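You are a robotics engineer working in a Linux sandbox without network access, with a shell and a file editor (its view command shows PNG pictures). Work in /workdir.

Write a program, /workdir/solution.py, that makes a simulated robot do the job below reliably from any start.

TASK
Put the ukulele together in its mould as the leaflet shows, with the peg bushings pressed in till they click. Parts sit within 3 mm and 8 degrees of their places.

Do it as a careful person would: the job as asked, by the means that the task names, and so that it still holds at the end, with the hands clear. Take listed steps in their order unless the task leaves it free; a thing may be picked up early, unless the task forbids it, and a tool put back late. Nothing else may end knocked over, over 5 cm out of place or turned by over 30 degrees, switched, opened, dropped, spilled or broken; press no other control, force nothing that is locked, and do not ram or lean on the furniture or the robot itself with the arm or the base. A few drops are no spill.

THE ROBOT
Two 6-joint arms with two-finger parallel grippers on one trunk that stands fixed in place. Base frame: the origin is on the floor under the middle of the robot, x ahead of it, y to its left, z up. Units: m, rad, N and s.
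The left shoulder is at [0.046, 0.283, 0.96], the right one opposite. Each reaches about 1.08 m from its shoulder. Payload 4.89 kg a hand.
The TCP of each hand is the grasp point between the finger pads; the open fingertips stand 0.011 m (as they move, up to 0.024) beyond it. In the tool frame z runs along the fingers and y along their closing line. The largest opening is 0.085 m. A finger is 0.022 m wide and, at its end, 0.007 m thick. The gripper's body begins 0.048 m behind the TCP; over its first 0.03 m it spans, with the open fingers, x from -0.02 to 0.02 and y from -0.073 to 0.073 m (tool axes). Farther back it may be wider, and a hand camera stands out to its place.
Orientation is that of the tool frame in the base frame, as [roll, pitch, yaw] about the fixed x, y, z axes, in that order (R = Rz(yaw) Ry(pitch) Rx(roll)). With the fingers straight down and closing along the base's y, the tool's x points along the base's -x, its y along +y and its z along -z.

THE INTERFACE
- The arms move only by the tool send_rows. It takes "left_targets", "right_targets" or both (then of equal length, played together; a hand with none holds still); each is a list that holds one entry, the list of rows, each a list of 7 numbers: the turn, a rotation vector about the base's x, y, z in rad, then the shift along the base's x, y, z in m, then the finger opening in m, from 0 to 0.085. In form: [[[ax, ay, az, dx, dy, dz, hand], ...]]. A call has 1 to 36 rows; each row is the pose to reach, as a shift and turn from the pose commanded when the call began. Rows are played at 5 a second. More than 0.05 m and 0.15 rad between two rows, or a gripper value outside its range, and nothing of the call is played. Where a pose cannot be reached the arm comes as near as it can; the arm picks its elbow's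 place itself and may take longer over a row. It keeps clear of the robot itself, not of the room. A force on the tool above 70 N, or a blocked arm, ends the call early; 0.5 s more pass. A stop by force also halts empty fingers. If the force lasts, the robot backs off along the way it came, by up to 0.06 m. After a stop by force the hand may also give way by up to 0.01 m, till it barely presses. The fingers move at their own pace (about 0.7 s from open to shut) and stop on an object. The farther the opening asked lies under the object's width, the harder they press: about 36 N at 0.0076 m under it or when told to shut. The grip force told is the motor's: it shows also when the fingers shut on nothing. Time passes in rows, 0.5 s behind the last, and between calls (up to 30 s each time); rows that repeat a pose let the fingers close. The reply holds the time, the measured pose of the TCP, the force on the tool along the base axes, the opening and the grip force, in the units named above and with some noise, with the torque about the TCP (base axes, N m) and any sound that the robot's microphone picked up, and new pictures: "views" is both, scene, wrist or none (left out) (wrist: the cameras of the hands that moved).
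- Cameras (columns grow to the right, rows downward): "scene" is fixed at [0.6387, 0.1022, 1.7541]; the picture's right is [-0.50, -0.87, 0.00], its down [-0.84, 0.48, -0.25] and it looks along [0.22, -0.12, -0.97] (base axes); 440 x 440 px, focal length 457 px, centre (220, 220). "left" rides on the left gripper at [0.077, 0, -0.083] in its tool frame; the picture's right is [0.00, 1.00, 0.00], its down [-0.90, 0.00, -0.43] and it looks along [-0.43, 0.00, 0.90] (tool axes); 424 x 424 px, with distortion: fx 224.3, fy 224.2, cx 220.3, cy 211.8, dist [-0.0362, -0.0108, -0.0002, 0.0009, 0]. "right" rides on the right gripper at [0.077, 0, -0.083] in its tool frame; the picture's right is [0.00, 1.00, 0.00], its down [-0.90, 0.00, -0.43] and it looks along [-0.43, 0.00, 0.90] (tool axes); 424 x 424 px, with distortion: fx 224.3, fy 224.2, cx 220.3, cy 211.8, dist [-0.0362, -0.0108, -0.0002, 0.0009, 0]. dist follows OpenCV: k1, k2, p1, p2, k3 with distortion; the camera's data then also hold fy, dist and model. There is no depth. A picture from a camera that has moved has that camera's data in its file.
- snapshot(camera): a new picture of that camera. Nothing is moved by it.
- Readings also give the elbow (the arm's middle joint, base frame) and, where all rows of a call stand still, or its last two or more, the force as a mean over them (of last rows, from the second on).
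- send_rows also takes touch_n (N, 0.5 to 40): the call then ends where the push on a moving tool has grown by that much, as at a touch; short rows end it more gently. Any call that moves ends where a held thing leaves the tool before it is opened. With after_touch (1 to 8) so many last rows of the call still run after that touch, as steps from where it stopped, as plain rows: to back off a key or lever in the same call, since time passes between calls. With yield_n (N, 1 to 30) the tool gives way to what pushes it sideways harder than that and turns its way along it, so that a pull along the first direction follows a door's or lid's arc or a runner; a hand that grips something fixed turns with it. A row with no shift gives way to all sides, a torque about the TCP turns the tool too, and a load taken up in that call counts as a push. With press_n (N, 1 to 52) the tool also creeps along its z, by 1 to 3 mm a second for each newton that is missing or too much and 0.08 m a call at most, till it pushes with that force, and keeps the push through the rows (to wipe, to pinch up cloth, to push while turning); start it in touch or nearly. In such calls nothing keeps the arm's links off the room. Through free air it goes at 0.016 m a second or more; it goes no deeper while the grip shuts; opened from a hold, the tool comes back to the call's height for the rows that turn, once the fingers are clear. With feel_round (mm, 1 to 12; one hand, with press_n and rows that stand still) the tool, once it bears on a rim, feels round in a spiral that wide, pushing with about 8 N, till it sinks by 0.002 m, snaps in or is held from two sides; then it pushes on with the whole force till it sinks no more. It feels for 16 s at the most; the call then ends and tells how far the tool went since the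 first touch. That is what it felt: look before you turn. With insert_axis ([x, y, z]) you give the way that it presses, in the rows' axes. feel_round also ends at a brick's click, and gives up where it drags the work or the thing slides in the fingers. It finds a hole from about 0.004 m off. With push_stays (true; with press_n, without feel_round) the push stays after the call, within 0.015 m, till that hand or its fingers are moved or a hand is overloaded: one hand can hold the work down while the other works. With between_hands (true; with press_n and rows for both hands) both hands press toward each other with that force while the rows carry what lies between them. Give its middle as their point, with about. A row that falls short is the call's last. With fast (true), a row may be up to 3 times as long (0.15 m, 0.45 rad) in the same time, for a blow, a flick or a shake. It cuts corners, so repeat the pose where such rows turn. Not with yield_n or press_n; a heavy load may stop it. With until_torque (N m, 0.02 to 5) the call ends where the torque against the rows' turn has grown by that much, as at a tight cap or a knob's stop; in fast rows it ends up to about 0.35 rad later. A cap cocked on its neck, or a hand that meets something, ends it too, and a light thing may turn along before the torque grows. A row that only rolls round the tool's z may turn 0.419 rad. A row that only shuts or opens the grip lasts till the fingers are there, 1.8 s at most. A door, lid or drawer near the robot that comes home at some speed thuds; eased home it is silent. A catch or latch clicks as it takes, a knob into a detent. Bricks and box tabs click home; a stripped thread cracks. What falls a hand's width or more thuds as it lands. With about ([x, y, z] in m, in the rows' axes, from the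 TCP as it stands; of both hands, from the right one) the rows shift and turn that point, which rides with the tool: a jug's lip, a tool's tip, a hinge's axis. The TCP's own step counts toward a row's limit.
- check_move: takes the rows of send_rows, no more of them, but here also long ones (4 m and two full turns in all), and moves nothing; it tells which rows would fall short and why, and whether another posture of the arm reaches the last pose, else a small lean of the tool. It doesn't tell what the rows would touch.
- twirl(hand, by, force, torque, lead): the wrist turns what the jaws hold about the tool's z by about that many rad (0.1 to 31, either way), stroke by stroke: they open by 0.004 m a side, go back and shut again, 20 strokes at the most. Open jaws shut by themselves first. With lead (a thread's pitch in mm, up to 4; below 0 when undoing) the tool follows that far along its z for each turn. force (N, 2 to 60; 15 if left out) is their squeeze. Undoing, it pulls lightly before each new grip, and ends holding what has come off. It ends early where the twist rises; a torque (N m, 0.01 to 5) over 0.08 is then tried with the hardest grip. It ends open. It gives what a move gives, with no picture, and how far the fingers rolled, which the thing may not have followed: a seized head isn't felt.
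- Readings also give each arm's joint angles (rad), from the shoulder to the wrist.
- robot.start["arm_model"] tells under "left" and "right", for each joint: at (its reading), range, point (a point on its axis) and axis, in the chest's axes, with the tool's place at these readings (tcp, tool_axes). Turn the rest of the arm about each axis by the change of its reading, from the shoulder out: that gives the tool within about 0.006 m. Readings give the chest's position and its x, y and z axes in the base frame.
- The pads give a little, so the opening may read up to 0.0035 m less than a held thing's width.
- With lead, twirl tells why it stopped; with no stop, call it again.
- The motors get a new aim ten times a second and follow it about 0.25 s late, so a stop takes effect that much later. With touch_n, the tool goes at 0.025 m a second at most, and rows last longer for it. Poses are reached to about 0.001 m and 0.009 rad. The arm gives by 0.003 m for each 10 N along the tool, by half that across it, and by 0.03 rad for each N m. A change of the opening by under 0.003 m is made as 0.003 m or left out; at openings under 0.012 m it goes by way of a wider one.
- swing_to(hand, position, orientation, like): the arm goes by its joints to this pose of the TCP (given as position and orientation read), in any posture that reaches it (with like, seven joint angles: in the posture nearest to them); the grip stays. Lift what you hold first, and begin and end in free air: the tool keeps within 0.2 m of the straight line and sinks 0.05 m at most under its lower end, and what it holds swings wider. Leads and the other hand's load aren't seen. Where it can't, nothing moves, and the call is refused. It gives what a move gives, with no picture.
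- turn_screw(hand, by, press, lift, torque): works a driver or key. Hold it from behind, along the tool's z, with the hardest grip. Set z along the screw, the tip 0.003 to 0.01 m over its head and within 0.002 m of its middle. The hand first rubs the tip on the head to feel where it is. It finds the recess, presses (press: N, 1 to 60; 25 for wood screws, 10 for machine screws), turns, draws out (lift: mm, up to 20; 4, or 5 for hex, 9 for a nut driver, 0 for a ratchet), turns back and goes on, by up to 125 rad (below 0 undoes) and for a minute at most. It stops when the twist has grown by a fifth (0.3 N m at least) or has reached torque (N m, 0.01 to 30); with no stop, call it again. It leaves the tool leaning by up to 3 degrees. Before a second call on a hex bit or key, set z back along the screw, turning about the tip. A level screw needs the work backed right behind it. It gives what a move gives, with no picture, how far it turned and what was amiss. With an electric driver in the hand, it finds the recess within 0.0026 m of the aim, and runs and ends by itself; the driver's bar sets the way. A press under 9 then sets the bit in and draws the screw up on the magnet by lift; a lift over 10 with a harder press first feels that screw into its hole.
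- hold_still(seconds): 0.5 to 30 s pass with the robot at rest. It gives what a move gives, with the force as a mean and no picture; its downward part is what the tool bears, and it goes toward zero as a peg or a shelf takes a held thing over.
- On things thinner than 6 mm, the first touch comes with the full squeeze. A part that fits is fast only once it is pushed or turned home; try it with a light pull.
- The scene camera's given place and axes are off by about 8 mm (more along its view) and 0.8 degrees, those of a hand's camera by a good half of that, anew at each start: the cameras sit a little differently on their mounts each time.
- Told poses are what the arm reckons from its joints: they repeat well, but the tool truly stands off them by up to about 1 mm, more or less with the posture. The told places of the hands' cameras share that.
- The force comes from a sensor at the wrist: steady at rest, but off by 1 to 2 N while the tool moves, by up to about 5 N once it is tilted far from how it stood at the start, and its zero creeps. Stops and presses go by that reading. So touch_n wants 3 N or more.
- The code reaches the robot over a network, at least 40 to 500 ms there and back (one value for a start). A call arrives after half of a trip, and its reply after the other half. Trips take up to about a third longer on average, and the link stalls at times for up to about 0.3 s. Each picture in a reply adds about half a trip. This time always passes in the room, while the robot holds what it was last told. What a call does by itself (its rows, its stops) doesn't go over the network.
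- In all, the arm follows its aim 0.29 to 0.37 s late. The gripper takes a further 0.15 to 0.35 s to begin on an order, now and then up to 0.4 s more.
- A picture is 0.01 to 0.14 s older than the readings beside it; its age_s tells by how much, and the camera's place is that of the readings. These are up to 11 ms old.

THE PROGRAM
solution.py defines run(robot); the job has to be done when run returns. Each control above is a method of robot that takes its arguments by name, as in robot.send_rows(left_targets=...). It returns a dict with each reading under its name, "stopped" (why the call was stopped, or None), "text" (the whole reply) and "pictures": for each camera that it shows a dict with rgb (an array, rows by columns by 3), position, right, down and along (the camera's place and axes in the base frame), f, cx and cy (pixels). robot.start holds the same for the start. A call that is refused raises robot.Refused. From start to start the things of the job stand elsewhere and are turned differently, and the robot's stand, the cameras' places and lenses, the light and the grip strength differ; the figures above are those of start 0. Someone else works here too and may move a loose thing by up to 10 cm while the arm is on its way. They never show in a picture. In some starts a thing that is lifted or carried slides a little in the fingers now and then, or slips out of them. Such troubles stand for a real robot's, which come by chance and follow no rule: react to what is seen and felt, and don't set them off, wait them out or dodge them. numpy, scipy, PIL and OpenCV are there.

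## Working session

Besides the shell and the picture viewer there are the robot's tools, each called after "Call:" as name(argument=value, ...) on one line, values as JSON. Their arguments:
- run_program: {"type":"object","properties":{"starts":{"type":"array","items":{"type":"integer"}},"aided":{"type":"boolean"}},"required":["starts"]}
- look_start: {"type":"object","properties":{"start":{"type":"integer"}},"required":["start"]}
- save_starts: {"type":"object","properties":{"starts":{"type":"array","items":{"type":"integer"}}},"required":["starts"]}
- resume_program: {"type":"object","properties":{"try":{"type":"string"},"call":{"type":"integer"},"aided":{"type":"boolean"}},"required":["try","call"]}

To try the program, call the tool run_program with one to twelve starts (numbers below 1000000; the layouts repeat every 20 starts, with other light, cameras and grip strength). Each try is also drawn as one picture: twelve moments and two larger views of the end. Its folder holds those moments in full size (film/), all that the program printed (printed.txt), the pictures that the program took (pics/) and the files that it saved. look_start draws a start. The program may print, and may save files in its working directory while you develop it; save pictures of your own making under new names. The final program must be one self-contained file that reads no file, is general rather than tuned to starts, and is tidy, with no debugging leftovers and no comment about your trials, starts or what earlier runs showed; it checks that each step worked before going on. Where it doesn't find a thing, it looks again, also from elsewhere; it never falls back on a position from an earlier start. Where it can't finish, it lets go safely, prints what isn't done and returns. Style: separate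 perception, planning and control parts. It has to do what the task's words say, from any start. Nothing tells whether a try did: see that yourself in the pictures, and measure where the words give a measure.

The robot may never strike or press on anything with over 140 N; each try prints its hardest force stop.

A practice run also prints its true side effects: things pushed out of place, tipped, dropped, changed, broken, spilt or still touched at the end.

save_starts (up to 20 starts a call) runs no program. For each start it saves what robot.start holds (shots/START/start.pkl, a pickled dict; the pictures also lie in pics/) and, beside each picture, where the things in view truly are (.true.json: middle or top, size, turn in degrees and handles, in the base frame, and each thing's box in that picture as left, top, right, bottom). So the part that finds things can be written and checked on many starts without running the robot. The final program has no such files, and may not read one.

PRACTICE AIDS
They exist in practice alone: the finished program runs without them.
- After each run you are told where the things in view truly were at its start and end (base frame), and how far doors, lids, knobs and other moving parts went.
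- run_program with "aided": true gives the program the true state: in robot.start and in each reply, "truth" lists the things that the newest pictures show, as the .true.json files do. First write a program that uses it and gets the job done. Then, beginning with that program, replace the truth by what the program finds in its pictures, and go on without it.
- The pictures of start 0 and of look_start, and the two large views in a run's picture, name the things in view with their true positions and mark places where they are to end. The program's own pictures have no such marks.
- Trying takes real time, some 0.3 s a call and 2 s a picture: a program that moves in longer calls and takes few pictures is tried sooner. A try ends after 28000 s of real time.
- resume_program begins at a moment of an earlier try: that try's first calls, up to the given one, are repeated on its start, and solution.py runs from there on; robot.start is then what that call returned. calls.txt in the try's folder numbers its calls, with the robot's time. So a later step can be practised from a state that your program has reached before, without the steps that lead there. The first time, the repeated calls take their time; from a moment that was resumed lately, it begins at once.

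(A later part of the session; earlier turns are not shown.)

```bash
cd /workdir/dev; cat src/s_arm.py src/d_hand.py; cat x3.py; cat ev.sh
```

```text
# ======================================================================================
# Control
# ======================================================================================

class Trouble(Exception):
    """A step did not go as planned."""


class Arm:
    """One arm with its gripper and camera. If it 'holds' a part, 'held_at' is the pose at which it last had it."""

    def __init__(self, robot, side):
        self.robot, self.side = robot, side
        self.offset = np.zeros(3)
        self.model = Kinematics(robot.start, side)
        self.read(robot.start)
        self.mount = self.told_mount = self.pose.inv @ told_pose(robot.start["pictures"][side])
        self.aim, self.asked = self.pose, min(self.opening, WIDEST)
        self.holds, self.held_at, self.free_moves = False, self.pose, 0
        self.dice = np.random.default_rng(0)

    def correct(self, offset):
        """Adds the offset to all readings, so that both arms agree on where things are."""
        self.offset = self.offset + offset
        self.pose, self.aim = self.pose.shifted(offset), self.aim.shifted(offset)

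    def read(self, reply):
        R = Rotation.from_euler("xyz", reply[f"{self.side}_orientation"]).as_matrix()
        self.pose = Pose(reply[f"{self.side}_position"] + self.offset, R)
        self.opening = reply[f"{self.side}_gripper_width"]
        self.force = np.array(reply[f"{self.side}_force"])
        self.reply = reply

    def play(self, poses, **options):
        """Sends the poses as rows. Returns why the arm stopped early, or None."""
        for first in range(0, len(poses), 36):
            part = poses[first:first + 36]
            rows = [[*map(float, turn_vector(pose.R @ self.aim.R.T)), *map(float, pose.p - self.aim.p),
                     float(self.asked)] for pose in part]
            try:
                self.read(self.robot.send_rows(**{f"{self.side}_targets": [rows]}, **options))
            except self.robot.Refused as refusal:
                raise Trouble(f"a move was refused: {refusal}") from refusal
            stopped = self.reply["stopped"]
            if not stopped and "out of reach" in self.reply["text"] and self.pose.apart(part[-1])[0] > 3 * MM:
                stopped = "the arm fell short"
            if stopped and "row's line" in stopped:
                way = unit(part[-1].p - self.aim.p)
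                self.aim = self.aim.shifted(way * (way @ (self.pose.p - self.aim.p)))
            else:
                self.aim = self.pose if stopped or "press_n" in options else part[-1]
            if stopped or "press_n" in options:
                self.free_moves = 0
            is_parted = "left the tool" in (stopped or "")
            if is_parted or self.opening > 1.2 * MM:
                self.held_at = self.pose
            if self.holds and (is_parted or self.opening < 1.2 * MM):
                self.holds = False
                raise Trouble("the part slipped out of the fingers")
            if is_parted:
                nearest = np.argmin([np.dot(self.pose.apart(pose), (1, 0.3)) for pose in part])
                return self.play(poses[first + nearest:], **options)
            if stopped:
                return stopped
        return None

    def move(self, poses, rest=1):
        """Moves through free air. Where the arm comes to rest shows what it truly aims at."""
        stopped = self.play(poses + poses[-1:] * rest)
        if stopped:
            raise Trouble(stopped)
        distance, angle = self.aim.apart(self.pose)
        self.free_moves = 1 if distance > 1.3 * MM or angle > 0.7 * DEG else min(self.free_moves + 1, 8)
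        self.aim = self.aim.toward(self.pose, 1 / self.free_moves)

    def go(self, target, pace=0.03):
        self.move(straight(self.aim, target, pace))

    def sidle(self, target):
        """Goes to a pose near by: up, across and down."""
        level = max(self.aim.p[2], target.p[2])
        first, last = self.aim.at_height(level), target.at_height(level)
        rise = straight(self.aim, first, 0.008) + [first] if level > self.aim.p[2] + MM else []
        sink = [last] + straight(last, target, 0.012) if level > target.p[2] + 3 * MM else [target]
        self.move(rise + straight(first, last, 0.02) + sink)

    def bulk(self, load=()):
        """Points on the hand, as wide as it is and as it will be, and on what it holds."""
        openings = {round(self.opening / MM), round(max(self.asked, self.opening * bool(len(load))) / MM)}
        return np.concatenate([*(part for opening in openings for part in hand_cloud(opening)),
                               np.reshape(load, (-1, 3))])

    def fly(self, target, relief):
        """Takes the empty hand to the target, well over everything."""
        self.move(high_route(self.model, relief, self.aim, target, self.bulk()))

    def settle(self, target, keys, play, along=None):
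        """Brings the keys, points in the tool frame, within play of their places, seen from above.

        The motors stop anywhere within half a millimetre of their aim, so the arm steps aside
        and back till it stops well. With 'along', only the miss in that direction counts.
        """
        counted = np.diag([1.0, 1, 0]) if along is None else np.outer(along, along)
        for attempt in range(8):
            misses = (self.pose(keys) - target(keys)) @ counted
            allowed = play * (1 + attempt / 8)
            if np.linalg.norm(misses, axis=1).max() < allowed:
                return
            if np.linalg.norm(misses - misses.mean(0), axis=1).max() > 0.55 * allowed:
                spin = -np.sign(self.model.posture(target)[5]) * self.dice.uniform(0.015, 0.03)
                self.move([Pose(target.p, turn(Z * spin) @ target.R), target], rest=0)
            else:
                aim = Pose(target(keys).mean(0) - self.pose.R @ keys.mean(0), self.aim.R)
                aside = heading(self.dice.uniform(0, 2 * np.pi)) if along is None else along * self.dice.choice((-1, 1))
                self.move([aim.shifted(aside * self.dice.uniform(1.5, 2.5) * MM), aim], rest=0)

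    def feel(self, step, force=3.0, pace=0.004):
        """Moves by step till the tool meets something. Returns whether it did."""
        stopped = self.play(straight(self.aim, self.aim.shifted(step), pace), touch_n=force)
        if stopped and "as much as was asked" not in stopped:
            raise Trouble(stopped)
        return bool(stopped)

    def push(self, force, rows, end=None):
        """Presses straight down for so many rows, and meanwhile turns to the end pose. Returns what was heard."""
        end = (end or self.aim).at_height(self.aim.p[2])
        self.play([self.aim.toward(end, (k + 1) / rows) for k in range(rows)], press_n=force, insert_axis=[0, 0, -1])
        self.aim = end.at_height(self.pose.p[2])
        return self.reply.get("heard") or ""

    def ease_off(self):
        """Takes back a push, which leaves the arm aiming deeper than it stands."""
        self.push(1, 9)

    def feel_round(self, width_mm, force=8.0):
        """Searches for a hole from where the tool bears on its rim."""
        self.play([self.aim] * 2, press_n=force, feel_round=width_mm, insert_axis=[0, 0, -1])

    def fingers(self, opening):
        self.asked, self.holds = float(np.clip(opening, 0, WIDEST)), self.holds and not opening
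        self.play([self.aim] * 2)

    def loosen(self):
        """Opens the fingers just enough to let go."""
        self.fingers(max(self.opening + RELEASE_GAP, 0.012))

    def look(self):
        shot = self.robot.snapshot(camera=self.side)["pictures"][self.side]
        self.pose = told_pose(shot).shifted(self.offset) @ self.told_mount.inv
        picture = Picture(shot, None, self.pose, self.opening)
        picture.aim(self.mount)
        return picture


# The gripper, in its tool frame.
CAMERA_MOUNT = Pose([0.0769, 0, -0.0834], [[0, -0.9026, -0.4305], [1, 0, 0], [0, -0.4305, 0.9026]])
WIDEST = 0.085
FINGER_WIDTH = 0.022


def fingertip(opening):
    """How far the fingertips stand beyond the TCP; they swing forward as they close."""
    return np.sqrt(0.0575 ** 2 - (0.037 - (WIDEST - opening) / 2) ** 2) - 0.033


def hand_pieces(opening):
    """The gripper as convex pieces: fingers, their links, the body and the camera."""
    y, tip = opening / 2 / MM, fingertip(opening) / MM
    sections = [
        (11, [(y, tip), (y + 7, tip), (y + 7, tip - 38), (y, tip - 38)]),
        (8, [(y + 7, tip - 4), (y + 13, tip - 8), (y + 16, tip - 38), (y + 2, tip - 38)]),
        (14, [(y + 2, tip - 36), (y + 14, tip - 36), (y + 31, tip - 48), (y + 31, tip - 57), (y + 2, tip - 52)]),
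        (20, [(y + 1, tip - 42), (y + 8, tip - 38), (y + 15, tip - 45), (21, -78), (6, -74)]),
        (14, [(y + 20, tip - 47), (y + 31, tip - 48), (58 + y / 4, -62 - y / 2), (58 + y / 4, -95), (28, -90)]),
    ]
    pieces = [np.array([(x, side * a, b) for x in (-half, half) for a, b in corners]) * MM
              for half, corners in sections for side in (-1, 1)]
    return pieces + [block(0, 0, 62, 32, -80, -58), turned((76, -63), (76, -190))]


CAMERA_HOUSING = block(70, 0, 64, 56, -135, -70)


def finger_edges(opening):
    """The edges of the fingers that show in the hand's own camera."""
    y, tip = opening / 2 / MM, fingertip(opening) / MM
    lines = []
    for side in (-1, 1):
        for a, b, outward, tint, count in [
                ((-11, 0.08, -7), (-11, 0.08, -30), -X, DARKER, 8),
                ((-5, -0.12, -0.38), (4, -0.12, -0.38), Z, DARKER, 5),
                ((11, 1.43, -8), (11, 1.43, -33), -Y, LIGHTER, 8),
                ((11, 6.64, -18), (11, 6.64, -33), Y, LIGHTER, 8),
                ((11, 2.5, -37.5), (11, 5.8, -37.5), -Z, LIGHTER, 4)]:
            mirror = np.array([1, side, 1])
            lines.append(line(np.add(a, (0, y, tip)) * mirror, np.add(b, (0, y, tip)) * mirror,
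                              outward * mirror, tint, count))
    return Shape(*lines)


def ahead(tool):
    """The level direction that is up in the picture of the tool's camera."""
    return unit(cross(Z, tool.R[:, 1]))


def way_out(tool):
    """The steepest way up between the pads."""
    return unit(Z - tool.R[:, 1] * tool.R[2, 1])
STATE = None; FIRST = 0; LAST = 20; DROPS = 0.35; LIMIT = 3200
PATIENCE = 4
import resource
_carry = Job.carry; DROPPED = set(); DICE = []
def carry(self, target):
    if not DICE: DICE.append(np.random.default_rng(int(self.bench.mould.p[0] * 1e8) % 100000))
    k = STEP[0]
    if k in DROPPED: return _carry(self, target)
    DROPPED.add(k)
    if DICE[0].uniform() >= DROPS * {0: .7, 1: .7, 2: 1.5, 7: 1.5, 12: 1.5, 13: 1.5, 14: 1.5, 15: 1.5}.get(k, .6): return _carry(self, target)
    arm = self.hold.arm; share = DICE[0].choice([0.1, 0.2, DICE[0].uniform(.2, .9), 0.95, 1.0]); move = arm.move
    def cut(poses, rest=1):
        del arm.move
        arm.move(poses[:max(3, int(len(poses) * share))]); at = arm.pose
        arm.holds = False; arm.fingers(arm.opening + 0.008); arm.go(arm.model.in_reach(arm.aim.shifted(Z * 0.03))); arm.fingers(0); arm.held_at = at
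        say('  FORCED', share); raise Trouble('the part slipped out of the fingers')
    arm.move = cut
    _carry(self, target)
Job.carry = carry
_print = print
def print(*a):
    say('PRINT', *a)
def run(robot):
    failed = []
    try:
        robot, job = begin(robot, STATE)
        for k, step in list(enumerate(leaflet()))[FIRST:LAST]:
            checkpoint(robot, job, k); say('STEP', k, step.kind.name, 'call', robot.n, 't', robot.t, 'cpu %.0f MB %d' % (time.process_time(), resource.getrusage(0).ru_maxrss // 1024)); STEP[0] = k
            try:
                job.do(step)
            except Exception as e:
                print('TROUBLE', k, e); failed.append(k)
                if not isinstance(e, Trouble): say('CRASH', traceback.format_exc())
                if job.hold or k in (2, 7, 13) or len(failed) > 2: break
            finally:
                flush('fit%02d' % k)
            if robot.t > LIMIT: break
        job.park(job.arms[job.working])
    except Exception:
        say('CRASH', traceback.format_exc()); _print(traceback.format_exc()[-500:])
    _print('failed', failed)
    robot.save()
#!/bin/bash
# ev.sh run_start step : events of one step
awk "/^STEP $2 /{f=1;print;next} /^STEP/{f=0} f" /workdir/runs/${1/_/_start}/trace.txt | grep -vE "^   (${3:-measure|relocate|settle|fingers|push|feel})" | sed -E 's/ +/ /g; s/ around \[[^]]*\]//' | cut -c1-${4:-190}
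```

```bash
cd /workdir/dev; cat src/g_search.py src/f_picture.py; cat cs.py; cat d1.py
```

```text
def refit(shape, pose, pivot, pictures, prior, spans=(4, 2.5, 1.5, 1.5), start=None):
    """Moves the pose about the pivot's axes till the shape lies on its edges in the pictures."""
    local = pivot.inv @ pose
    views = [(picture, shape, lambda twist, eye=picture.camera.inv: eye @ pivot.nudged(twist) @ local)
             for picture in pictures]
    fit = fit_edges(views, prior, spans, start)
    return pivot.nudged(fit.values) @ local, fit


def sureness(across, up, tilt, yaw):
    """A prior for refit, from millimetres and degrees."""
    return np.array([across * MM, across * MM, up * MM, tilt * DEG, tilt * DEG, yaw * DEG])


class Chart:
    """The edges of some pictures, laid onto level planes over a rectangle of the bench."""

    def __init__(self, pictures, low, high, grain):
        self.pictures, self.grain = pictures, grain
        xs, ys = (np.arange(a, b, grain) for a, b in zip(low[:2], high[:2]))
        self.cells = np.stack(np.meshgrid(xs, ys), -1)

    def plane(self, level):
        """Each picture's log colours on this plane, with how well it sees each cell."""
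        coarse = np.dstack([self.cells[::4, ::4], np.full(self.cells[::4, ::4].shape[:2], level)])
        for picture in self.pictures:
            sight = picture.camera.p - coarse
            maps = np.dstack([picture.project(coarse), unit(sight)[..., 2] ** 4]).astype(np.float32)
            maps = cv2.warpAffine(maps, np.array([[4.0, 0, 0], [0, 4, 0]]), self.cells.shape[1::-1],
                                  borderMode=cv2.BORDER_REPLICATE)
            weight = picture.shows(maps[..., :2]) * maps[..., 2]
            if weight.any():
                blur = 0.4 * self.grain * picture.focal[0] / max(sight[0, 0, 2], 0.03)
                yield picture.sample(cv2.GaussianBlur(picture.log, (0, 0), blur), maps[..., :2]), weight

    def slope(self, level, tint):
        """The direction in which the tint falls off on this plane, of length near 1 at an edge.

        Without a tint either side of an edge may be the lighter, so the direction's angle is doubled.
        """
        total, weights = np.zeros((2, *self.cells.shape[:2]), np.float32), 0.02
        for colours, weight in self.plane(level):
            x, y = (cv2.Sobel(colours, cv2.CV_32F, *way, scale=-1 / 8) for way in ((1, 0), (0, 1)))
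            if any(tint):
                fall, faint = np.array([x, y]) @ np.float32(tint), 0.025
            else:
                fall, faint = np.array([x * x - y * y, 2 * x * y]) @ np.ones(3, np.float32), 0.004
            total += fall * (weight / (np.hypot(*fall) + faint))
            weights = weights + weight
        return total / weights


def balanced(edges):
    """A choice of the edges, with shares such that a part's ends count as much as its sides."""
    main = np.linalg.eigh(edges.outward.T @ edges.outward)[1][:, 2]
    is_side = np.abs(edges.outward @ main) > 0.7
    groups = [np.flatnonzero(member) for member in (is_side, ~is_side)]
    groups = [group[::len(group) // 40 + 1] for group in groups]
    shares = [np.full(len(group), 0.5 / max(len(group), 1)) for group in groups]
    return edges.only(np.concatenate(groups)), np.concatenate(shares)


class Search:
    """Looks for a part whose middle lies between two corners. Edges of 'earlier' pictures don't count."""

    def __init__(self, pictures, kind, low, high, earlier=()):
        self.kind, self.grain = kind, kind.grain * MM
        self.pad = int(kind.radius / self.grain) + 2
        corners = np.subtract(low, self.pad * self.grain), np.add(high, self.pad * self.grain)
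        self.now, self.before = (Chart(group, *corners, self.grain) for group in (pictures, earlier))
        self.slopes = {}

    def slope(self, z, tint):
        key = round(z / 0.003) * 0.003, tuple(tint)
        if key not in self.slopes:
            self.slopes[key] = self.now.slope(*key) - self.before.slope(*key)
        return self.slopes[key]

    def best(self, stances, count=1, yaws=None, anyhow=False):
        """The likeliest poses, with their scores.

        A stance is a pose of the part with its middle over the origin; it is tried at the given
        yaws, else at all. With 'anyhow' the part may lie on any ground.
        """
        kind, pad = self.kind, self.pad
        rows, columns = np.array(self.now.cells.shape[:2]) - 2 * pad
        best, choice, tried = np.full((rows, columns), -1, np.float32), np.zeros((rows, columns), int), []
        for stance in stances:
            edges = (kind.look(stance) if anyhow else kind.shape)(stance.inv(stance.p * Z + Z))
            edges, shares = balanced(edges.only(edges.tint.any(1) | anyhow))
            points, angles = stance(edges.point), np.arctan2(*(edges.outward @ stance.R.T).T[1::-1])
            slopes = [self.slope(z, tint) for z, tint in zip(points[:, 2], edges.tint)]
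            arm = np.hypot(*points[:, :2].T).max()
            span = 2 * np.pi / (kind.turns or 1) if stance.tilt < 0.1 else 2 * np.pi
            is_round = arm < 0.008 and abs(stance.R[2, 2]) > 0.9
            for yaw in np.arange(0, span, span if is_round else 1.4 * self.grain / arm) if yaws is None else yaws:
                spin, normals = Pose.level((0, 0, 0), yaw), shares * np.exp(1j * (angles + yaw) * (1 + anyhow))
                score = np.zeros((rows, columns), np.float32)
                for (i, j, _), normal, slope in zip(np.rint(spin(points) / self.grain).astype(int) + pad, normals, slopes):
                    cv2.scaleAdd(slope[0, j:j + rows, i:i + columns], normal.real, score, score)
                    cv2.scaleAdd(slope[1, j:j + rows, i:i + columns], normal.imag, score, score)
                choice[score > best] = len(tried)
                np.maximum(best, score, out=best)
                tried.append(spin @ stance)
        found = []
        for _ in range(count):
            row, column = np.unravel_index(best.argmax(), best.shape)
            place = self.now.cells[row + pad, column + pad]
            found.append((float(best[row, column]), tried[choice[row, column]].shifted(np.r_[place, 0])))
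            cv2.circle(best, (int(column), int(row)), int(min(kind.radius, 0.009) / self.grain) + 1, -1, -1)
        return found


def standing(kind, height, R=np.eye(3)):
    """The stance of a part that is turned by R and rests at this height."""
    return Pose(np.r_[-(R @ kind.middle)[:2], height - (kind.corners @ R[2]).min()], R)


def pivot_of(kind, pose):
    """Level axes at the part's middle."""
    return Pose.level(pose(kind.middle), bearing(pose.R[:, 1]) - np.pi / 2)


def find_mould(scene):
    """The mould's rough pose in the scene camera's picture, and a score that is near 2 if it shows well."""
    eye, along = scene.camera.p, scene.camera.R[:, 2]
    found, sightings = [], []
    for height in np.arange(0.65, 0.86, 0.05):
        middle = eye + along * (height - eye[2]) / along[2]
        found += Search([scene], HOLLOW, middle - 0.5, middle + 0.5).best([standing(HOLLOW, height)], 10)
    while found and len(sightings) < 3:
        score, pose = max(found, key=lambda entry: entry[0])
        ray = unit(pose(HOLLOW.middle) - eye)
        found = [entry for entry in found if np.linalg.norm(cross(entry[1](HOLLOW.middle) - eye, ray)) > 0.05]
        tries = [pose.shifted(ray * step) for step in np.arange(-0.06, 0.061, 0.02)]
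        pose, fit = max((refit(MOULD.shape, start, pivot_of(HOLLOW, start), [scene], sureness(15, 20, 0, 3), (3, 2, 1.5, 1))
                         for start in tries), key=lambda entry: entry[1].match)
        sightings.append((pose, score + fit.match))
    return max(sightings, key=lambda entry: entry[1])


# ======================================================================================
# Perception
# ======================================================================================

EDGE_NOISE = 0.5


def told_pose(data):
    axes = np.transpose([data["right"], data["down"], data["along"]])
    return Pose(data["position"], Rotation.from_matrix(axes).as_matrix())


class Picture:
    """A picture with its lens and the pose of its camera (x right, y down, z ahead)."""

    def __init__(self, data, camera, tool=None, opening=None):
        self.camera, self.tool, self.opening = camera, tool, opening
        self.rgb = np.asarray(data["rgb"], np.float32)
        self.log = np.log(cv2.GaussianBlur(self.rgb, (0, 0), 0.6) + 12)
        self.focal = np.array([data["f"], data.get("fy", data["f"])])
        self.centre = np.array([data["cx"], data["cy"]]) - 0.5
        self.distortion = np.array(data.get("dist", np.zeros(5)), float)
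        self.clear = np.ones(self.rgb.shape[:2], np.uint8)

    def pixels(self, points):
        """Where points, given in the camera's frame, show in the picture."""
        depth = np.maximum(points[..., 2], 5 * MM)
        x, y = points[..., 0] / depth, points[..., 1] / depth
        k1, k2, p1, p2, k3 = self.distortion
        r = np.minimum(x * x + y * y, 3.0)
        gain = 1 + r * (k1 + r * (k2 + r * k3))
        bent = np.stack([x * gain + 2 * p1 * x * y + p2 * (r + 2 * x * x),
                         y * gain + p1 * (r + 2 * y * y) + 2 * p2 * x * y], -1)
        return bent * self.focal + self.centre

    def aim(self, mount):
        """Places the camera of a hand's picture on its mount, and hides the hand."""
        self.camera = self.tool @ mount
        self.clear[:] = 1
        self.hide(self.tool, hand_pieces(self.opening))

    def twin(self, uncovered=False):
        """A copy in which other things can be hidden."""
        other = copy(self)
        other.clear = self.clear | uncovered
        return other

    def project(self, points):
        return self.pixels(self.camera.inv(points))

    def hide(self, pose, pieces, margin=2):
        """Notes that these pieces cover what lies behind them."""
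        placed = self.camera.inv @ pose
        for piece in pieces:
            points = placed(piece)
            points = points[points[:, 2] > 0.01]
            if len(points) > 2:
                outline = cv2.convexHull(np.int32(np.rint(self.pixels(points))))
                cv2.fillConvexPoly(self.clear, outline, 0)
                cv2.polylines(self.clear, [outline], True, 0, 2 * margin + 1)

    def sample(self, image, pixels, how=cv2.INTER_LINEAR):
        grid = np.asarray(pixels, np.float32).reshape(len(pixels), -1, 2)
        values = cv2.remap(image, grid, None, how)
        return values.reshape(pixels.shape[:-1] + image.shape[2:])

    def shows(self, pixels):
        size = np.array(self.clear.shape[::-1])
        inside = np.all((pixels > 4) & (pixels < size - 5), -1)
        return inside & (self.sample(self.clear, pixels, cv2.INTER_NEAREST) > 0)

    def view_of(self, point):
        """How well a point shows: 0 if not at all, more from near and from above."""
        sight = self.camera.p - point
        return float(self.shows(self.project(point[None]))[0] * unit(sight)[2] ** 2 / np.linalg.norm(sight))

    def normals(self, edges, placed):
        """The pixels of the edges of a part (placed in the camera's frame) and their normals."""
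        at = self.pixels(placed(edges.point))
        along = self.pixels(placed(edges.point + edges.tangent * 0.2 * MM)) - at
        out = self.pixels(placed(edges.point + edges.outward * 0.2 * MM)) - at
        normal = unit(along[:, ::-1] * (1, -1))
        return at, normal * np.where(np.sum(normal * out, 1) < 0, -1, 1)[:, None]

    def find_edges(self, at, normal, tint, span):
        """Looks along each normal for a step of the right tint.

        Returns how far out each step lies, in pixels, and a weight that is 0 where none is.
        """
        offsets = np.arange(-span - 1.5, span + 1.6, 0.5)
        line = at[:, None] + offsets[None, :, None] * normal[:, None]
        side = normal[:, None, ::-1] * (0.7, -0.7)
        colour = sum(self.sample(self.rgb, line + k * side, cv2.INTER_CUBIC) for k in (-1, 0, 1)) / 3
        log = np.log(np.maximum(colour, 0) + 12)
        change = log[:, :-4] - log[:, 4:]
        right_way = np.einsum("nkc,nc->nk", change, tint)
        right_way += ~tint.any(1)[:, None] * np.abs(change).mean(2)
        slope = np.linalg.norm(colour[:, :-4] + colour[:, 1:-3] - colour[:, 3:-1] - colour[:, 4:], axis=2)
        offsets = offsets[2:-2]
        peak = (slope[:, 1:-1] >= slope[:, :-2]) & (slope[:, 1:-1] > slope[:, 2:])
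        merit = np.sqrt(np.maximum(right_way[:, 1:-1], 0)) * peak
        merit *= np.exp(-0.5 * (offsets[1:-1] / (0.8 * span)) ** 2)
        best = np.argmax(merit, 1) + 1
        rows = np.arange(len(at))
        low, mid, high = (slope[rows, best + k] for k in (-1, 0, 1))
        between = 0.25 * (low - high) / np.minimum(low - 2 * mid + high, -1e-6)
        weight = np.clip((right_way[rows, best] - 0.04) / 0.12, 0, 1) * peak[rows, best - 1]
        return offsets[best] + np.clip(between, -0.25, 0.25), weight


@dataclass
class Fit:
    """What a fit found: its values, the share of edges matched and how sure the values are."""
    values: np.ndarray
    match: float
    seen: int
    spread: np.ndarray


def fit_edges(views, prior, spans=(5, 3, 2, 1.5, 1.5), start=None):
    """Finds the values that lay model edges on the edges in pictures.

    Each view is (picture, shape, place), where place(values) is the pose of the shape in
    that camera's frame. The values are expected near 0, give or take 'prior'.
    """
    prior = np.asarray(prior, float)
    values = np.zeros(len(prior)) if start is None else np.array(start, float)
    free = np.flatnonzero(prior > 0)
    spread = prior.copy()
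    for span in spans:
        slopes, offsets, weights = [np.zeros((0, len(free)))], [np.zeros(0)], [np.zeros(0)]
        for picture, shape, place in views:
            placed = place(values)
            edges = shape(placed.inv.p)
            edges = edges.only(picture.shows(picture.pixels(placed(edges.point))))
            if not len(edges.point):
                continue
            at, normal = picture.normals(edges, placed)
            offset, weight = picture.find_edges(at, normal, edges.tint, span)
            steps = np.eye(len(prior))[free] * 1e-5
            moved = [picture.pixels(place(values + step)(edges.point)) - at for step in steps]
            slopes.append(np.einsum("pnk,nk->np", np.reshape(moved, (-1, len(at), 2)), normal) / 1e-5)
            offsets.append(offset)
            weights.append(weight)
        slope, offset, weight = map(np.concatenate, (slopes, offsets, weights))
        step = np.zeros(len(free))
        for softness in (1.0, 0.5, 0.3, 0.25, 0.25):
            miss = offset - slope @ step
            trust = weight / (1 + (miss / (softness * span)) ** 2) ** 2 / EDGE_NOISE ** 2
            normal_matrix = slope.T @ (slope * trust[:, None]) + np.diag(prior[free] ** -2)
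            step = np.linalg.solve(normal_matrix,
                                   slope.T @ (trust * offset) - values[free] / prior[free] ** 2)
        values[free] += step
        spread[free] = np.sqrt(np.diag(np.linalg.inv(normal_matrix)))
    matched = (np.abs(offset - slope @ step) < 0.8) & (weight > 0.2)
    return Fit(values, float(matched.sum() / max(len(matched), 1)), len(matched), spread)
exec(open('/workdir/dev/tk.py').read())
_r=open('/workdir/dev/rec.py').read()
exec(_r[_r.index('class Recorder'):_r.index('FITS = []')]); exec(_r[_r.index('def gd('):_r.index('_fit = Job.fit')])
def loadjob(fn):
    n,o=pickle.load(open(fn,'rb')); return unpack(o,None)
STEPS=leaflet()
def load_log(d):
    if os.path.exists(d+'/log.pkl'): return pickle.load(open(d+'/log.pkl','rb'))[1]
    L=[]
    with open(d+'/log.pkls','rb') as f:
        while True:
            try: L.append(pickle.load(f))
            except EOFError: return L
def thaw(o,log):
    if isinstance(o,tuple) and o and isinstance(o[0],str):
        if o[0]=='#pic':
            r=log[o[1]][2]; d=list(r['pictures'].values())[0]; p=Picture(d,unpack(o[2],None),unpack(o[3],None),o[4]); p.clear=np.unpackbits(o[5])[:424*424].reshape(424,424).copy(); p.truth=r.get('truth',[]); p.call=o[1]; return p
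        if o[0]=='#step': return [s for s in STEPS if s.kind.name==o[1] and (s.kind is NUT or np.allclose(s.place,o[2],atol=1.5))][0]
    if isinstance(o,list): return [thaw(v,log) for v in o]
    return unpack(o,None)
def cases(pattern,name,steps,first=False):
    for d in sorted(glob.glob(f'/workdir/runs/{pattern}')):
        if not os.path.exists(d+'/cases.pkl'): continue
        C=[c for c in pickle.load(open(d+'/cases.pkl','rb')) if c[0]==name and c[1] in steps]
        if first: C=[c for i,c in enumerate(C) if i==0 or C[i-1][1]!=c[1]]
        if C:
            log=load_log(d)
            for c in C: yield d.split('start')[-1]+':%d'%c[1],thaw(c[2],log),unpack(c[3],None)
def logpic(job,log,k):
    """snapshot k of a log as a calibrated picture"""
    m,kw,r=log[k]; s=kw['camera']; a=job.arms[s]; d=r['pictures'][s]
    w=[x[2][s+'_gripper_width'] for x in log[:k] if x[0]!='snapshot'][-1]
    p=Picture(d,None,told_pose(d).shifted(a.offset)@a.told_mount.inv,w); p.aim(a.mount); p.truth=r.get('truth',[]); p.call=k; return p
from PIL import Image, ImageDraw
exec(_r[_r.index('def overlay_image'):_r.index('_refit = refit')])
# synthetic fallen parts: plans
exec(open('/workdir/dev/cs.py').read())
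import time
rng=np.random.default_rng(int(sys.argv[2]))
def scene(k):
    job=loadjob(sys.argv[1]); b=job.bench
    for step in STEPS[:k]:
        host,thing=b.of_kind(step.host,True)[0],b.of_kind(step.kind,False)[0]
        thing.pose,thing.seated=host.pose@step.seat,True
    step=STEPS[k]; return job,b,step,b.of_kind(step.host,True)[0],b.of_kind(step.kind,False)[0]
for k in map(int,sys.argv[3:]):
    job,b,step,host,thing=scene(k); kind=step.kind; home=thing.middle; seat=host.pose@step.seat; ground=b.relief(without=thing)
    for trial in range(12):
        while True:
            p=home+(seat(kind.middle)-home)*[0.1,rng.uniform(0,1),.92][trial%3]+rng.normal(0,.022,3)
            R=turn(Z*rng.uniform(0,7))@kind.lies[rng.integers(1 if kind in (PEG,PIN) else 0,len(kind.lies))]
            pose=Pose(p-R@kind.middle,R); pts=pose(part_cloud(kind)); h=ground.height(pts,0)
            if np.ptp(h)<.001: break
        thing.pose=rolled_level(kind,pose.shifted(Z*(h.max()-pts[:,2].min()))); thing.astray=True
        txt='%s'%(pd(thing))
        for hop in range(5):
            t=time.time(); P=Planner(b,job.models,thing,step,host.pose); plan=P.direct(thing.pose)
            if plan: txt+=' | DIRECT %.0fs'%(time.time()-t); break
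            plan=P.detour()
            if not plan:
                ps=plan_sweep(b,job.models[job.nearer_side(thing.middle)],thing)
                if not ps: txt+=' | NONE %.0fs'%(time.time()-t); break
                d=ps[-1].p-ps[0].p; txt+=' | sweep %s tipz %.0f %.0fs'%((d*1e3).round(),1e3*(ps[0](hand_cloud(0)[0])[:,2].min()-thing.pose(kind.corners)[:,2].min()),time.time()-t); thing.pose=thing.pose.shifted(d); continue
            txt+=' | %s %s up%s %.0fs'%(plan.side[0],gd(plan.grip,thing.pose),plan.goal.R[2].round(1),time.time()-t); thing.pose=rolled_level(kind,laid_flat(kind,plan.goal,ground))
        print(k,txt,flush=True)
```

```bash
cd /workdir/dev; cat src/p_braces.py | sed -n 60,163p; cat rec.py | head -150; ls /workdir/runs/ | tail -30; du -sh /workdir/runs; df -h /workdir | tail -1
```

```text
@dataclass
class Stroke:
    """A fingertip's way from one of some starts, at one of some depths. It may have to be 'square' to its way."""
    starts: list
    way: np.ndarray
    length: float
    depths: tuple
    square: bool = False

    def worth(self, poses):
        """How far it can be relied on to move the brace, in poses."""
        skew = wrap(bearing(poses[0].R[:, 1]) - bearing(self.way), np.pi) / DEG if self.square and poses else 0
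        return len(poses) * (1 if -7 < skew < 3 else 0.6 if skew < 0 else 0.15)


def strokes(bench, brace):
    """Ways to move a brace with a fingertip, best first.

    A brace beyond the rack's middle, or past the mould's head, is pulled round by its end. Any other is
    pushed lengthwise from behind or, where there is no room for that, dragged by its top. One that points
    toward the robot is swung round by its near end. On the bare bench a rail may lever it, so pulls are short there.
    """
    frame, half = lying_frame(brace.kind, brace.pose)
    across, along = unit(frame.R.T[:2] * (1, 1, 0))
    tail = frame(half * (0, -1, 1))
    to_go = bench.mould.inv(tail)[0] - 2 * half[1] - SHOVE_GOAL
    length = np.clip(to_go + 0.01, 0.03, 0.12)
    tops = tail + np.outer(np.arange(0.008, 2 * half[1], 0.012), frame.R[:, 1])
    head = frame(half - Y * 0.008)
    pull = Stroke([head], -across, 0.032 if head[2] > bench.floor + 2 * half[2] + 4 * MM else 0.018, (4, 2.5))
    push = Stroke([tail], along, length, (6.5, 4, 2.5), square=True)
    drag = Stroke(tops, along, length, (1.5,))
    near = tops if along[0] > 0 else tops[::-1]
    swing = Stroke(near[:4], unit(((bench.mould @ LANDING).p - near[0]) * (1, 1, 0)), 0.03, (1.5,))
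    if abs(along[0]) > 0.8:
        return [swing, drag]
    return ([pull, push] if to_go < 0.005 else [pull, drag] if bench.mould.inv(frame.p)[1] > 0.09 else [push, drag]) + [swing]


def plan_shove(bench, model, brace):
    """The poses of the longest stroke by which the shut fingers move a brace nearer, or None."""
    relief, own = bench.relief(without=brace), Relief(bench.floor, brace.pieces)
    for stroke in strokes(bench, brace):
        best, square = [], (bearing(stroke.way) - np.pi / 2) * stroke.square
        for start, depth, spin, azimuth in product(stroke.starts, stroke.depths, (0, -20, -40), (8, -1, -20, -38, -50)):
            points = start + np.outer(np.arange(0, stroke.length, 0.004), stroke.way)
            poses = list(takewhile(lambda pose: overlap(pose, (0,), relief, room=2) <= 0,
                                   shoving(model, points, square + azimuth * DEG, spin * DEG, depth * MM)))
            if len(poses) > 4 and stroke.worth(poses) > 1.15 * stroke.worth(best):
                backs = [poses[0].shifted(-stroke.way * back) for back in np.arange(0, 12, 0.5) * MM]
                behind = [pose for pose in backs
                          if len(stroke.starts) > 1 or own.clearance(pose(hand_cloud(0)[0]), 2) > 0]
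                if behind and overlap(behind[0], (0,), relief, room=2) <= 0:
                    best = behind[:1] + poses[1:]
        if best:
            return best
    return None


def shoving(model, points, azimuth, spin, depth):
    """Tool poses, as steep as the reach allows, whose foremost corner hangs a depth under each point."""
    corners = np.array([(-FINGER_WIDTH / 2, y, fingertip(0)) for y in (-0.007, 0.007)])
    leans = np.arange(10, 50) * DEG
    for point in points:
        for lean in leans:
            R = leaning(azimuth, lean) @ turn(Z * spin)
            pose = Pose(point - R @ corners[np.argmax(corners @ R[1])] - R[:, 2] * depth / R[2, 2], R)
            if model.reaches(pose, pose.shifted(X * 5 * MM)):
                break
        else:
            return
        leans = lean + np.arange(-2, 3) * DEG
        yield pose


def rocking(kind, far, side, roll, short):
    """The way of a brace into its notches, which leave it almost no play, in the frame of its seat.

    It enters rolled, 'short' of its place and with the far end lower, so that one corner finds its notch with
    room to spare. From the notch's back, the other end comes down, and the brace is laid against
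    one cheek and set upright. 'far' and 'side' are the signs of that corner's y and x.
    """
    half = kind.corners.max(0) * (side, far, 0)

    def stance(roll, lift, inset, short, depth):
        R = turn(-X * far * lift * MM / abs(2 * half[1])) @ turn(Y * side * roll)
        return Pose(half + np.array([-side * inset, -far * short, BRACE_SECTION[1] - depth]) * MM - R @ half, R)

    deep = 4.4
    entry = [stance(roll, 13, 1.6, short, depth) for depth in (-3, deep)]
    way = [stance(roll, lift, 1.6, 0, deep) for lift in (13, 2)]
    way += [stance(angle, 2 * angle / roll, deep * np.tan(angle) - 1.5, 0, deep) for angle in np.linspace(roll, 0, 8)]
    return entry, way + [stance(0, 0, -0.2, 0.4, deep)]


def plan_rocking(model, kind, seat, grip, short=2.0):
    """The tool poses by which a brace enters and is rocked in, and the way to its far end; None if out of reach."""
    far = np.sign(ahead(seat @ grip.tool) @ seat.R[:, 1])
    for roll, side in product(np.array([20, 14, 8]) * DEG, (1, -1)):
        entry, way = ([seat @ pose @ grip.tool for pose in poses] for poses in rocking(kind, far, side, roll, short))
        if model.reaches(*entry, *way, reserve=0.1):
            return entry, way, seat.R[:, 1] * far
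    return None


# ---- dev: recorder, state, overlays
import pickle, time, traceback, os, sys
from PIL import Image, ImageDraw
np.set_printoptions(suppress=True, linewidth=200, precision=2)
class Recorder:
    def __init__(self, robot, base=0):
        self.robot, self.start, self.Refused, self.log, self.base, self.t = robot, robot.start, robot.Refused, [], base, 0
    def __getattr__(self, name):
        def call(**kw):
            reply = getattr(self.robot, name)(**kw)
            with open('log.pkls', 'ab') as f: pickle.dump((name, kw, reply), f)
            self.log.append((name, kw, {k: v for k, v in reply.items() if k != 'pictures'})); self.t = reply.get('t', self.t)
            extra = [l for l in reply['text'].split('\n') if not l.startswith(('t:', 'left', 'right', 'chest')) and l.strip()]
            extra = [l for l in extra if 'as much as was asked' not in l and 'picture' not in l.lower() and not l.startswith('stops so far')]
            if extra and name != 'snapshot': say('   !', ' '.join(extra)[:300])
            return reply
        return call
    @property
    def n(self): return self.base + len(self.log)
    def save(self):
        pickle.dump(self.start, open('start.pkl', 'wb'))
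OUT = []; ROBOT = [None]
def say(*a):
    line = ' '.join(str(x) for x in a); OUT.append(line); open('trace.txt', 'a').write(line + '\n')
KINDS = {k.name: k for k in Bench.SEARCH_ORDER + [MOULD, NECK.stand]}
KINDS['riser'], KINDS['riser2'] = SOUNDBOARD.stand, FRETBOARD.stand
def pack(o):
    if isinstance(o, Kind): return ('#kind', 'riser2' if o is FRETBOARD.stand else o.name)
    if isinstance(o, Picture): return ('#album', {k: pack(v) for k, v in o.__dict__.items() if k not in ('log', 'rgb')}, o.rgb.astype(np.uint8))
    if isinstance(o, Recorder): return ('#robot',)
    if type(o).__name__ in ('Pose', 'Arm', 'Kinematics', 'Bench', 'Thing', 'Job'):
        return ('#obj', type(o).__name__, {k: pack(v) for k, v in o.__dict__.items() if k not in ('reply', 'hold')})
    if isinstance(o, dict): return {pack(k): pack(v) for k, v in o.items()}
    if isinstance(o, list): return [pack(v) for v in o]
    return o
def unpack(o, robot):
    if isinstance(o, tuple) and o and isinstance(o[0], str) and o[0].startswith('#'):
        if o[0] == '#kind': return KINDS[o[1]]
        if o[0] == '#robot': return robot
        if o[0] == '#album':
            x = object.__new__(Picture); x.__dict__.update(unpack(o[1], robot)); x.rgb = np.float32(o[2]); x.log = np.log(cv2.GaussianBlur(x.rgb, (0, 0), 0.6) + 12); return x
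        x = object.__new__(globals()[o[1]]); x.hold = None; x.free_moves = 0; x.holds = x.astray = x.confirmed = False
        x.__dict__.update({k: unpack(v, robot) for k, v in o[2].items()})
        if o[1] == 'Bench' and not hasattr(x, 'homes'):
            old = x.things; x.__init__(x.mould); x.things = []
            for t in old: x.add(t) if not t.seated else x.things.append(t)
        if o[1] == 'Job':
            x.models = {s: a.model for s, a in x.arms.items()}
            for m in x.models.values(): m.floor = x.bench.floor
        return x
    if isinstance(o, dict): return {unpack(k, robot): unpack(v, robot) for k, v in o.items()}
    if isinstance(o, list): return [unpack(v, robot) for v in o]
    return o
FITS = []
def overlay_image(pic, shape, pose, size=330):
    placed = pic.camera.inv @ pose; e = shape(placed.inv.p); al = pic.pixels(placed(e.point))
    al = al[np.all((al > 0) & (al < 424), 1)]
    e = e.only(pic.shows(pic.pixels(placed(e.point)))); at = np.zeros((0, 2)); ok = []
    if len(e.point):
        at, n = pic.normals(e, placed); off, w = pic.find_edges(at, n, e.tint, 1.5); ok = (abs(off) < .8) & (w > .2)
    if not len(al): al = np.array([[0, 0], [423, 423.]])
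    c, r = (al.min(0) + al.max(0)) / 2, max(np.ptp(al, axis=0).max() / 2 + 8, 26); s = size / (2 * r)
    M = np.array([[s, 0, size / 2 - s * c[0]], [0, s, size / 2 - s * c[1]]])
    o = cv2.warpAffine(pic.rgb, M, (size, size), flags=cv2.INTER_CUBIC)
    im = Image.fromarray((255 * (np.clip(o, 0, 255) / 255) ** .7).astype(np.uint8)); d = ImageDraw.Draw(im)
    for p, k in zip(at @ M[:, :2].T + M[:, 2], ok): d.ellipse([p[0] - 1, p[1] - 1, p[0] + 1, p[1] + 1], fill=(0, 255, 255) if k else (255, 0, 255))
    return im
_refit = refit
def refit(shape, pose, pivot, pictures, prior, spans=(4, 2.5, 1.5, 1.5), start=None):
    out, fit = _refit(shape, pose, pivot, pictures, prior, spans, start)
    who = sys._getframe(1).f_code.co_name
    if who.startswith(('measure', 'relocate')):
        say('  ', who, fit.values * 1e3, 'm%.2f a%.2f n%d' % (fit.match, agreement(pictures[-1], shape, out), fit.seen))
        for pic in pictures:
            im = overlay_image(pic, shape, out); ImageDraw.Draw(im).text((2, 2), '%s %.2f' % (who, fit.match), fill='yellow'); FITS.append(im)
    return out, fit
def flush(name):
    if FITS:
        M = Image.new('RGB', (330 * min(len(FITS), 5), 330 * ((len(FITS) + 4) // 5)))
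        for k, im in enumerate(FITS): M.paste(im, (330 * (k % 5), 330 * (k // 5)))
        M.save(name + '.png'); FITS.clear()
_feel, _settle, _fingers = Arm.feel, Arm.settle, Arm.fingers
def feel(self, step, force=3.0, pace=0.004):
    p = self.pose; r = _feel(self, step, force, pace)
    say('   feel', force, 'asked %.1f' % (step[2] * 1e3), 'went', (self.pose.p - p.p) * 1e3, r, 'F', self.force, 'w', self.opening, *['h %.2f' % (1e3 * (self.pose(hand_cloud(8)[0])[:, 2].min() - s(BUSHING.corners)[:, 2].max())) for s in ROBOT[1:]]); return r
def settle(self, target, keys, play, along=None):
    n = self.robot.n; _settle(self, target, keys, play, along)
    say('   settle', self.robot.n - n, ((self.pose(keys) - target(keys)) * 1e3).ravel())
def fingers(self, opening):
    _fingers(self, opening); say('   fingers', round(opening * 1e3, 1), self.opening * 1e3, 'F', self.force)
Arm.feel, Arm.settle, Arm.fingers = feel, settle, fingers
def begin(robot, state=None):
    robot = ROBOT[0] = Recorder(robot)
    if state:
        n, o = pickle.load(open(state, 'rb')); robot.base = n
        return robot, unpack(o, robot)
    job = Job(robot); job.survey()
    say('missing', [k.name for k in Bench.SEARCH_ORDER if job.bench.missing(k)])
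    return robot, job
def checkpoint(robot, job, k):
    pickle.dump((robot.n, pack(job)), open('state%02d.pkl' % k, 'wb'))
_round = Arm.feel_round
def feel_round(self, *a, **k):
    p = self.pose; t = self.robot.t; _round(self, *a, **k); say('   round', a, 'went', (self.pose.p - p.p) * 1e3, 'F', self.force, 'dt %.1f' % (self.robot.t - t))
Arm.feel_round = feel_round
_push = Arm.push
def push(self, *a, **k):
    p = self.pose; r = _push(self, *a, **k); say('   push', a[:2], 'went', (self.pose.p - p.p) * 1e3, 'F', self.force, r); return r
Arm.push = push
_lower = Job.lower
def lower(self, step, seat, width):
    r = _lower(self, step, seat, width); say('   lower', r, seat.inv(self.hold.pose.p) * 1e3); return r
Job.lower = lower

def gd(g, pose):
    T = pose @ g.tool; return '%s %s w%d lean%.0f az%.0f' % ('A' if T.R[2, 0] > 0 else 'B', np.round(g.tool.inv(g.point)[0] * 1e3) if g.cost else np.round(g.pinch.point[:2]), g.pinch.width, np.degrees(np.arccos(-.99999*T.R[2, 2])), np.degrees(bearing(T.R[:, 2])))
def pd(t): return '%s %s yaw%.1f up%s' % (t.kind.name, (t.middle * 1e3).round(1), np.degrees(bearing(t.pose.R[:, 1])) - 90, t.pose.R[2].round(2))
_fit = Job.fit
def fit(self, step, thing, host, plan):
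    say('  plan', plan.side, pd(thing), '|', gd(plan.fetch or plan.grip, thing.pose), '|', gd(plan.grip, plan.goal), 'call', self.robot.n); _fit(self, step, thing, host, plan)
Job.fit = fit
_ferry, _shove = Job.ferry, Job.shove
def td(T): return 'lean%.0f az%.0f' % (np.degrees(np.arccos(-.99999*T.R[2, 2])), np.degrees(bearing(T.R[:, 2])))
def ferry(self, arm, brace, plan):
    say('  ferry', pd(brace), td(plan.tool), 'roll%.0f' % np.degrees(np.arcsin(abs(plan.tool.R[2, 1]))), 'call', self.robot.n); _ferry(self, arm, brace, plan)
def shove(self, arm, brace, poses):
    say('  shove', pd(brace), td(poses[0]), (poses[-1].p - poses[0].p) * 1e3, 'call', self.robot.n); _shove(self, arm, brace, poses)
Job.ferry, Job.shove = ferry, shove
_sight = Job.sight
def sight(self):
    before = self.hold.pose; kind = self.hold.thing.kind; arm = self.hold.arm
    try: return _sight(self)
    finally:
        after = self.hold.pose; T = [t for t in self.robot.log[-1][2].get('truth', []) if kind.name.split()[-1] in t['name']]
        m0, m1 = before(kind.middle), after(kind.middle); T = sorted(T, key=lambda t: np.linalg.norm(t['centre'] - m0))[:1]
        say('   sight moved', (m1 - m0) * 1e3, np.degrees(turn_vector(after.R @ before.R.T)), *[('truth', np.round((t['centre'] - m1) * 1e3, 1).tolist(), t['tilt'], round(np.degrees(after.tilt))) for t in T])
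Job.sight = sight

CASES = []
_look = Arm.look
def look(self):
    p = _look(self); p.call = len(self.robot.log) - 1; return p
Arm.look = look
def frozen(o):
    if isinstance(o, Picture): return ('#pic', getattr(o, 'call', None), pack(o.camera), pack(o.tool), o.opening, np.packbits(o.clear))
    if isinstance(o, Step): return ('#step', o.kind.name, o.place)
    if isinstance(o, list): return [frozen(v) for v in o]
    if isinstance(o, Shape) or callable(o) and not isinstance(o, Pose): return None
041_start152
041_start153
041_start154
041_start158
041_start159
042_start161
042_start163
042_start164
042_start166
042_start167
042_start168
042_start171
042_start172
042_start173
042_start174
042_start178
042_start179
043_start180
043_start182
043_start185
043_start187
043_start191
043_start194
044_start187
044_start192
044_start199
044_start203
044_start206
044_start209
044_start210
15G	/workdir/runs
/dev/vda        252G   17G   65G  20% /
```

```bash
cd /workdir/dev; sed -n 150,200p rec.py; for s in 192 199 210; do echo == $s; ./ev.sh 044_$s 12 'measure|relocate|settle|fingers|push|feel|sight' 200 | head -14; done
```

```text
    if isinstance(o, Shape) or callable(o) and not isinstance(o, Pose): return None
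    return pack(o)
def cased(f):
    def g(*a):
        n = len(CASES); args = [frozen(v) for v in a]; r = f(*a); CASES.append((f.__name__, STEP[0], args, pack(r))); return r
    g.__name__ = f.__name__; return g
STEP = [0]
measure_held, measure_host, measure_seated, relocate = map(cased, (measure_held, measure_host, measure_seated, relocate))
_save = Recorder.save
def save(self):
    _save(self); pickle.dump(CASES, open('cases.pkl', 'wb'))
Recorder.save = save
def truth_of(robot, kind, near):
    T = [t for m, _, r in robot.log[-6:] if m == 'snapshot' for t in r.get('truth', []) if kind.name.split()[-1] in t['name'].split()[-1]]
    return [(np.round(np.array(t['centre']) * 1e3).tolist(), t['yaw'], t['tilt']) for t in sorted(T, key=lambda t: np.linalg.norm((t['centre'] - near)[:2]))[:1]]
_rediscover = rediscover
def rediscover(pictures, kind, bench, around, seat, reach, propped=False):
    t0 = time.process_time(); r = _rediscover(pictures, kind, bench, around, seat, reach, propped)
    say('   found %.2f' % r[0], r[1] and pd(r[1]), r[1] and r[1].astray, 'TRUTH', truth_of(ROBOT[0], kind, r[1].middle if r[1] else around), 'around', around * 1e3, 'cpu %.0f' % (time.process_time() - t0), 'call', ROBOT[0].n)
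    if r[1]:
        im = overlay_image(pictures[0], r[1].shape, r[1].pose); ImageDraw.Draw(im).text((2, 2), 'found %.2f' % r[0], fill='yellow'); FITS.append(im)
    return r
_pinch = Job.pinch
def pinch(self, arm, *a):
    _pinch(self, arm, *a); self.robot.pinched = (self.robot.t, arm.pose.p)
Job.pinch = pinch
_let_go = Job.let_go
def let_go(self, planner):
    t, p = self.robot.__dict__.get('pinched', (0, 0)); arm = self.arms[self.working]
    if self.hold and not self.hold.arm.holds: say('  SLIP', planner.kind.name, 'after %.1f s' % (self.robot.t - t), (arm.held_at.p - p) * 1e3, 'call', self.robot.n)
    return _let_go(self, planner)
Job.let_go = let_go
_detour = Planner.detour
def detour(self):
    t0 = time.process_time(); plan = _detour(self)
    say('  detour', pd(self.thing), plan and (plan.side, gd(plan.grip, self.thing.pose), gd(plan.grip, plan.goal), pd(Thing(self.kind, plan.goal))), 'cpu %.0f' % (time.process_time() - t0)); return plan
Planner.detour = detour
_rock = Job.rock_in
def rock_in(self, step, seat, short):
    r = _rock(self, step, seat, short); say('   rock', r, seat.inv(self.hold.pose.p) * 1e3); return r
Job.rock_in = rock_in
_press_home = Job.press_home
def press_home(self, arm, seat):
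    ROBOT[1:] = [seat]
    try: _press_home(self, arm, seat)
    finally: del ROBOT[1:]
Job.press_home = press_home
== 192
STEP 12 fretboard call 444 t 1188.5 cpu 263 MB 429
 plan left fretboard [ 709.9 -124.4 754.6] yaw-94.9 up[-0. 0. 1.] | A [0 0] w41 lean42 az-95 | A [0 0] w41 lean42 az-90 call 444
 FORCED 0.641058963208935
PRINT fretboard: the part slipped out of the fingers
 SLIP fretboard after 12.5 s [134.3 206.9 36.1] call 455
 found 0.73 fretboard [845.4 81.2 744. ] yaw-87.1 up[ 0. -0. 1.] True TRUTH [([847.0, 79.0, 750.0], -87.0, 21)] cpu 11 call 463
 found 0.59 fretboard [846.1 62.7 745.1] yaw-87.3 up[-0. 0. 1.] True TRUTH [([847.0, 79.0, 750.0], -87.0, 21)] cpu 34 call 463
 plan left fretboard [845.4 81.2 744. ] yaw-87.1 up[ 0. -0. 1.] | A [-20 0] w40 lean46 az-87 | A [-20 0] w40 lean46 az-90 call 463
PRINT fretboard: the fingers missed the fretboard
 found 0.33 fretboard [919.2 138.6 779.6] yaw75.8 up[0. 0. 1.] True TRUTH [([845.0, 78.0, 761.0], -87.0, 90)] cpu 10 call 478
 found 0.21 fretboard [873.8 62.2 742.6] yaw-88.5 up[ 0. -0. 1.] True TRUTH [([845.0, 78.0, 761.0], -87.0, 90)] cpu 32 call 478
 found 0.36 fretboard [958.8 44.1 809.9] yaw-90.2 up[-0. -0. 1.] True TRUTH [([845.0, 78.0, 761.0], -87.0, 90)] cpu 8 call 506
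 found 0.25 fretboard [950.9 -3.1 840.1] yaw-265.1 up[0.3 0. 0.95] True TRUTH [([845.0, 78.0, 761.0], -87.0, 90)] cpu 18 call 506
 found 0.32 fretboard [868.3 99.6 796.8] yaw86.0 up[-0.23 -0.08 0.97] True TRUTH [([845.0, 78.0, 761.0], -87.0, 90)] cpu 7 call 512
== 199
STEP 12 fretboard call 654 t 1767.6 cpu 234 MB 408
 plan left fretboard [ 703.5 -128.2 754. ] yaw-92.0 up[-0. 0. 1.] | A [0 0] w41 lean42 az-92 | A [0 0] w41 lean42 az-90 call 654
 FORCED 0.6242085859879851
PRINT fretboard: the part slipped out of the fingers
 SLIP fretboard after 12.2 s [135.3 203.7 29.6] call 665
 found 0.98 fretboard [846.3 72.4 749.2] yaw-91.1 up[ 0.01 -0.37 0.93] True TRUTH [([846.0, 72.0, 750.0], -91.0, 22)] cpu 6 call 673
 detour fretboard [846.3 72.4 749.2] yaw-91.1 up[ 0.01 -0.37 0.93] None cpu 0
 shove fretboard [846.3 72.4 749.2] yaw-91.1 up[ 0.01 -0.37 0.93] lean5 az0 [ 0. -20. 0.] call 675
 found 0.99 fretboard [846.3 72.2 749.4] yaw-91.1 up[ 0.01 -0.37 0.93] True TRUTH [([846.0, 72.0, 750.0], -91.0, 22)] cpu 8 call 686
 detour fretboard [846.3 72.2 749.4] yaw-91.1 up[ 0.01 -0.37 0.93] None cpu 0
 shove fretboard [846.3 72.2 749.4] yaw-91.1 up[ 0.01 -0.37 0.93] lean5 az0 [ 0. -20. 0.] call 688
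 found 0.98 fretboard [846.2 72.3 749.4] yaw-91.0 up[ 0.01 -0.36 0.93] True TRUTH [([846.0, 72.0, 750.0], -91.0, 22)] cpu 8 call 699
 detour fretboard [846.2 72.3 749.4] yaw-91.0 up[ 0.01 -0.36 0.93] None cpu 0
 shove fretboard [846.2 72.3 749.4] yaw-91.0 up[ 0.01 -0.36 0.93] lean5 az0 [ 0. -20. 0.] call 701
== 210
STEP 12 fretboard call 409 t 938.7 cpu 189 MB 336
 plan left fretboard [ 712. -128.5 755.2] yaw-94.5 up[-0. 0. 1.] | A [0 0] w41 lean42 az-95 | A [0 0] w41 lean42 az-90 call 409
 FORCED 0.1
PRINT fretboard: the part slipped out of the fingers
 SLIP fretboard after 6.3 s [15.9 24.8 7.1] call 420
 found 0.96 fretboard [ 732.6 -104.4 749.8] yaw-91.4 up[ 0.01 -0.32 0.95] True TRUTH [([732.0, -104.0, 749.0], -91.0, 19)] cpu 8 call 429
 detour fretboard [ 732.6 -104.4 749.8] yaw-91.4 up[ 0.01 -0.32 0.95] None cpu 0
PRINT fretboard: there is no way to take the fretboard
 found 0.96 fretboard [ 732.6 -104.5 749.7] yaw-91.3 up[ 0.01 -0.32 0.95] True TRUTH [([732.0, -104.0, 749.0], -91.0, 19)] cpu 8 call 436
 detour fretboard [ 732.6 -104.5 749.7] yaw-91.3 up[ 0.01 -0.32 0.95] None cpu 0
 shove fretboard [ 732.6 -104.5 749.7] yaw-91.3 up[ 0.01 -0.32 0.95] lean5 az0 [ 0. -45. 0.] call 437
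 found 0.98 fretboard [ 732.6 -104.5 749.4] yaw-91.3 up[ 0.01 -0.33 0.95] True TRUTH [([732.0, -104.0, 749.0], -91.0, 19)] cpu 8 call 447
 detour fretboard [ 732.6 -104.5 749.4] yaw-91.3 up[ 0.01 -0.33 0.95] None cpu 0
PRINT fretboard: there is no way to take the fretboard
```

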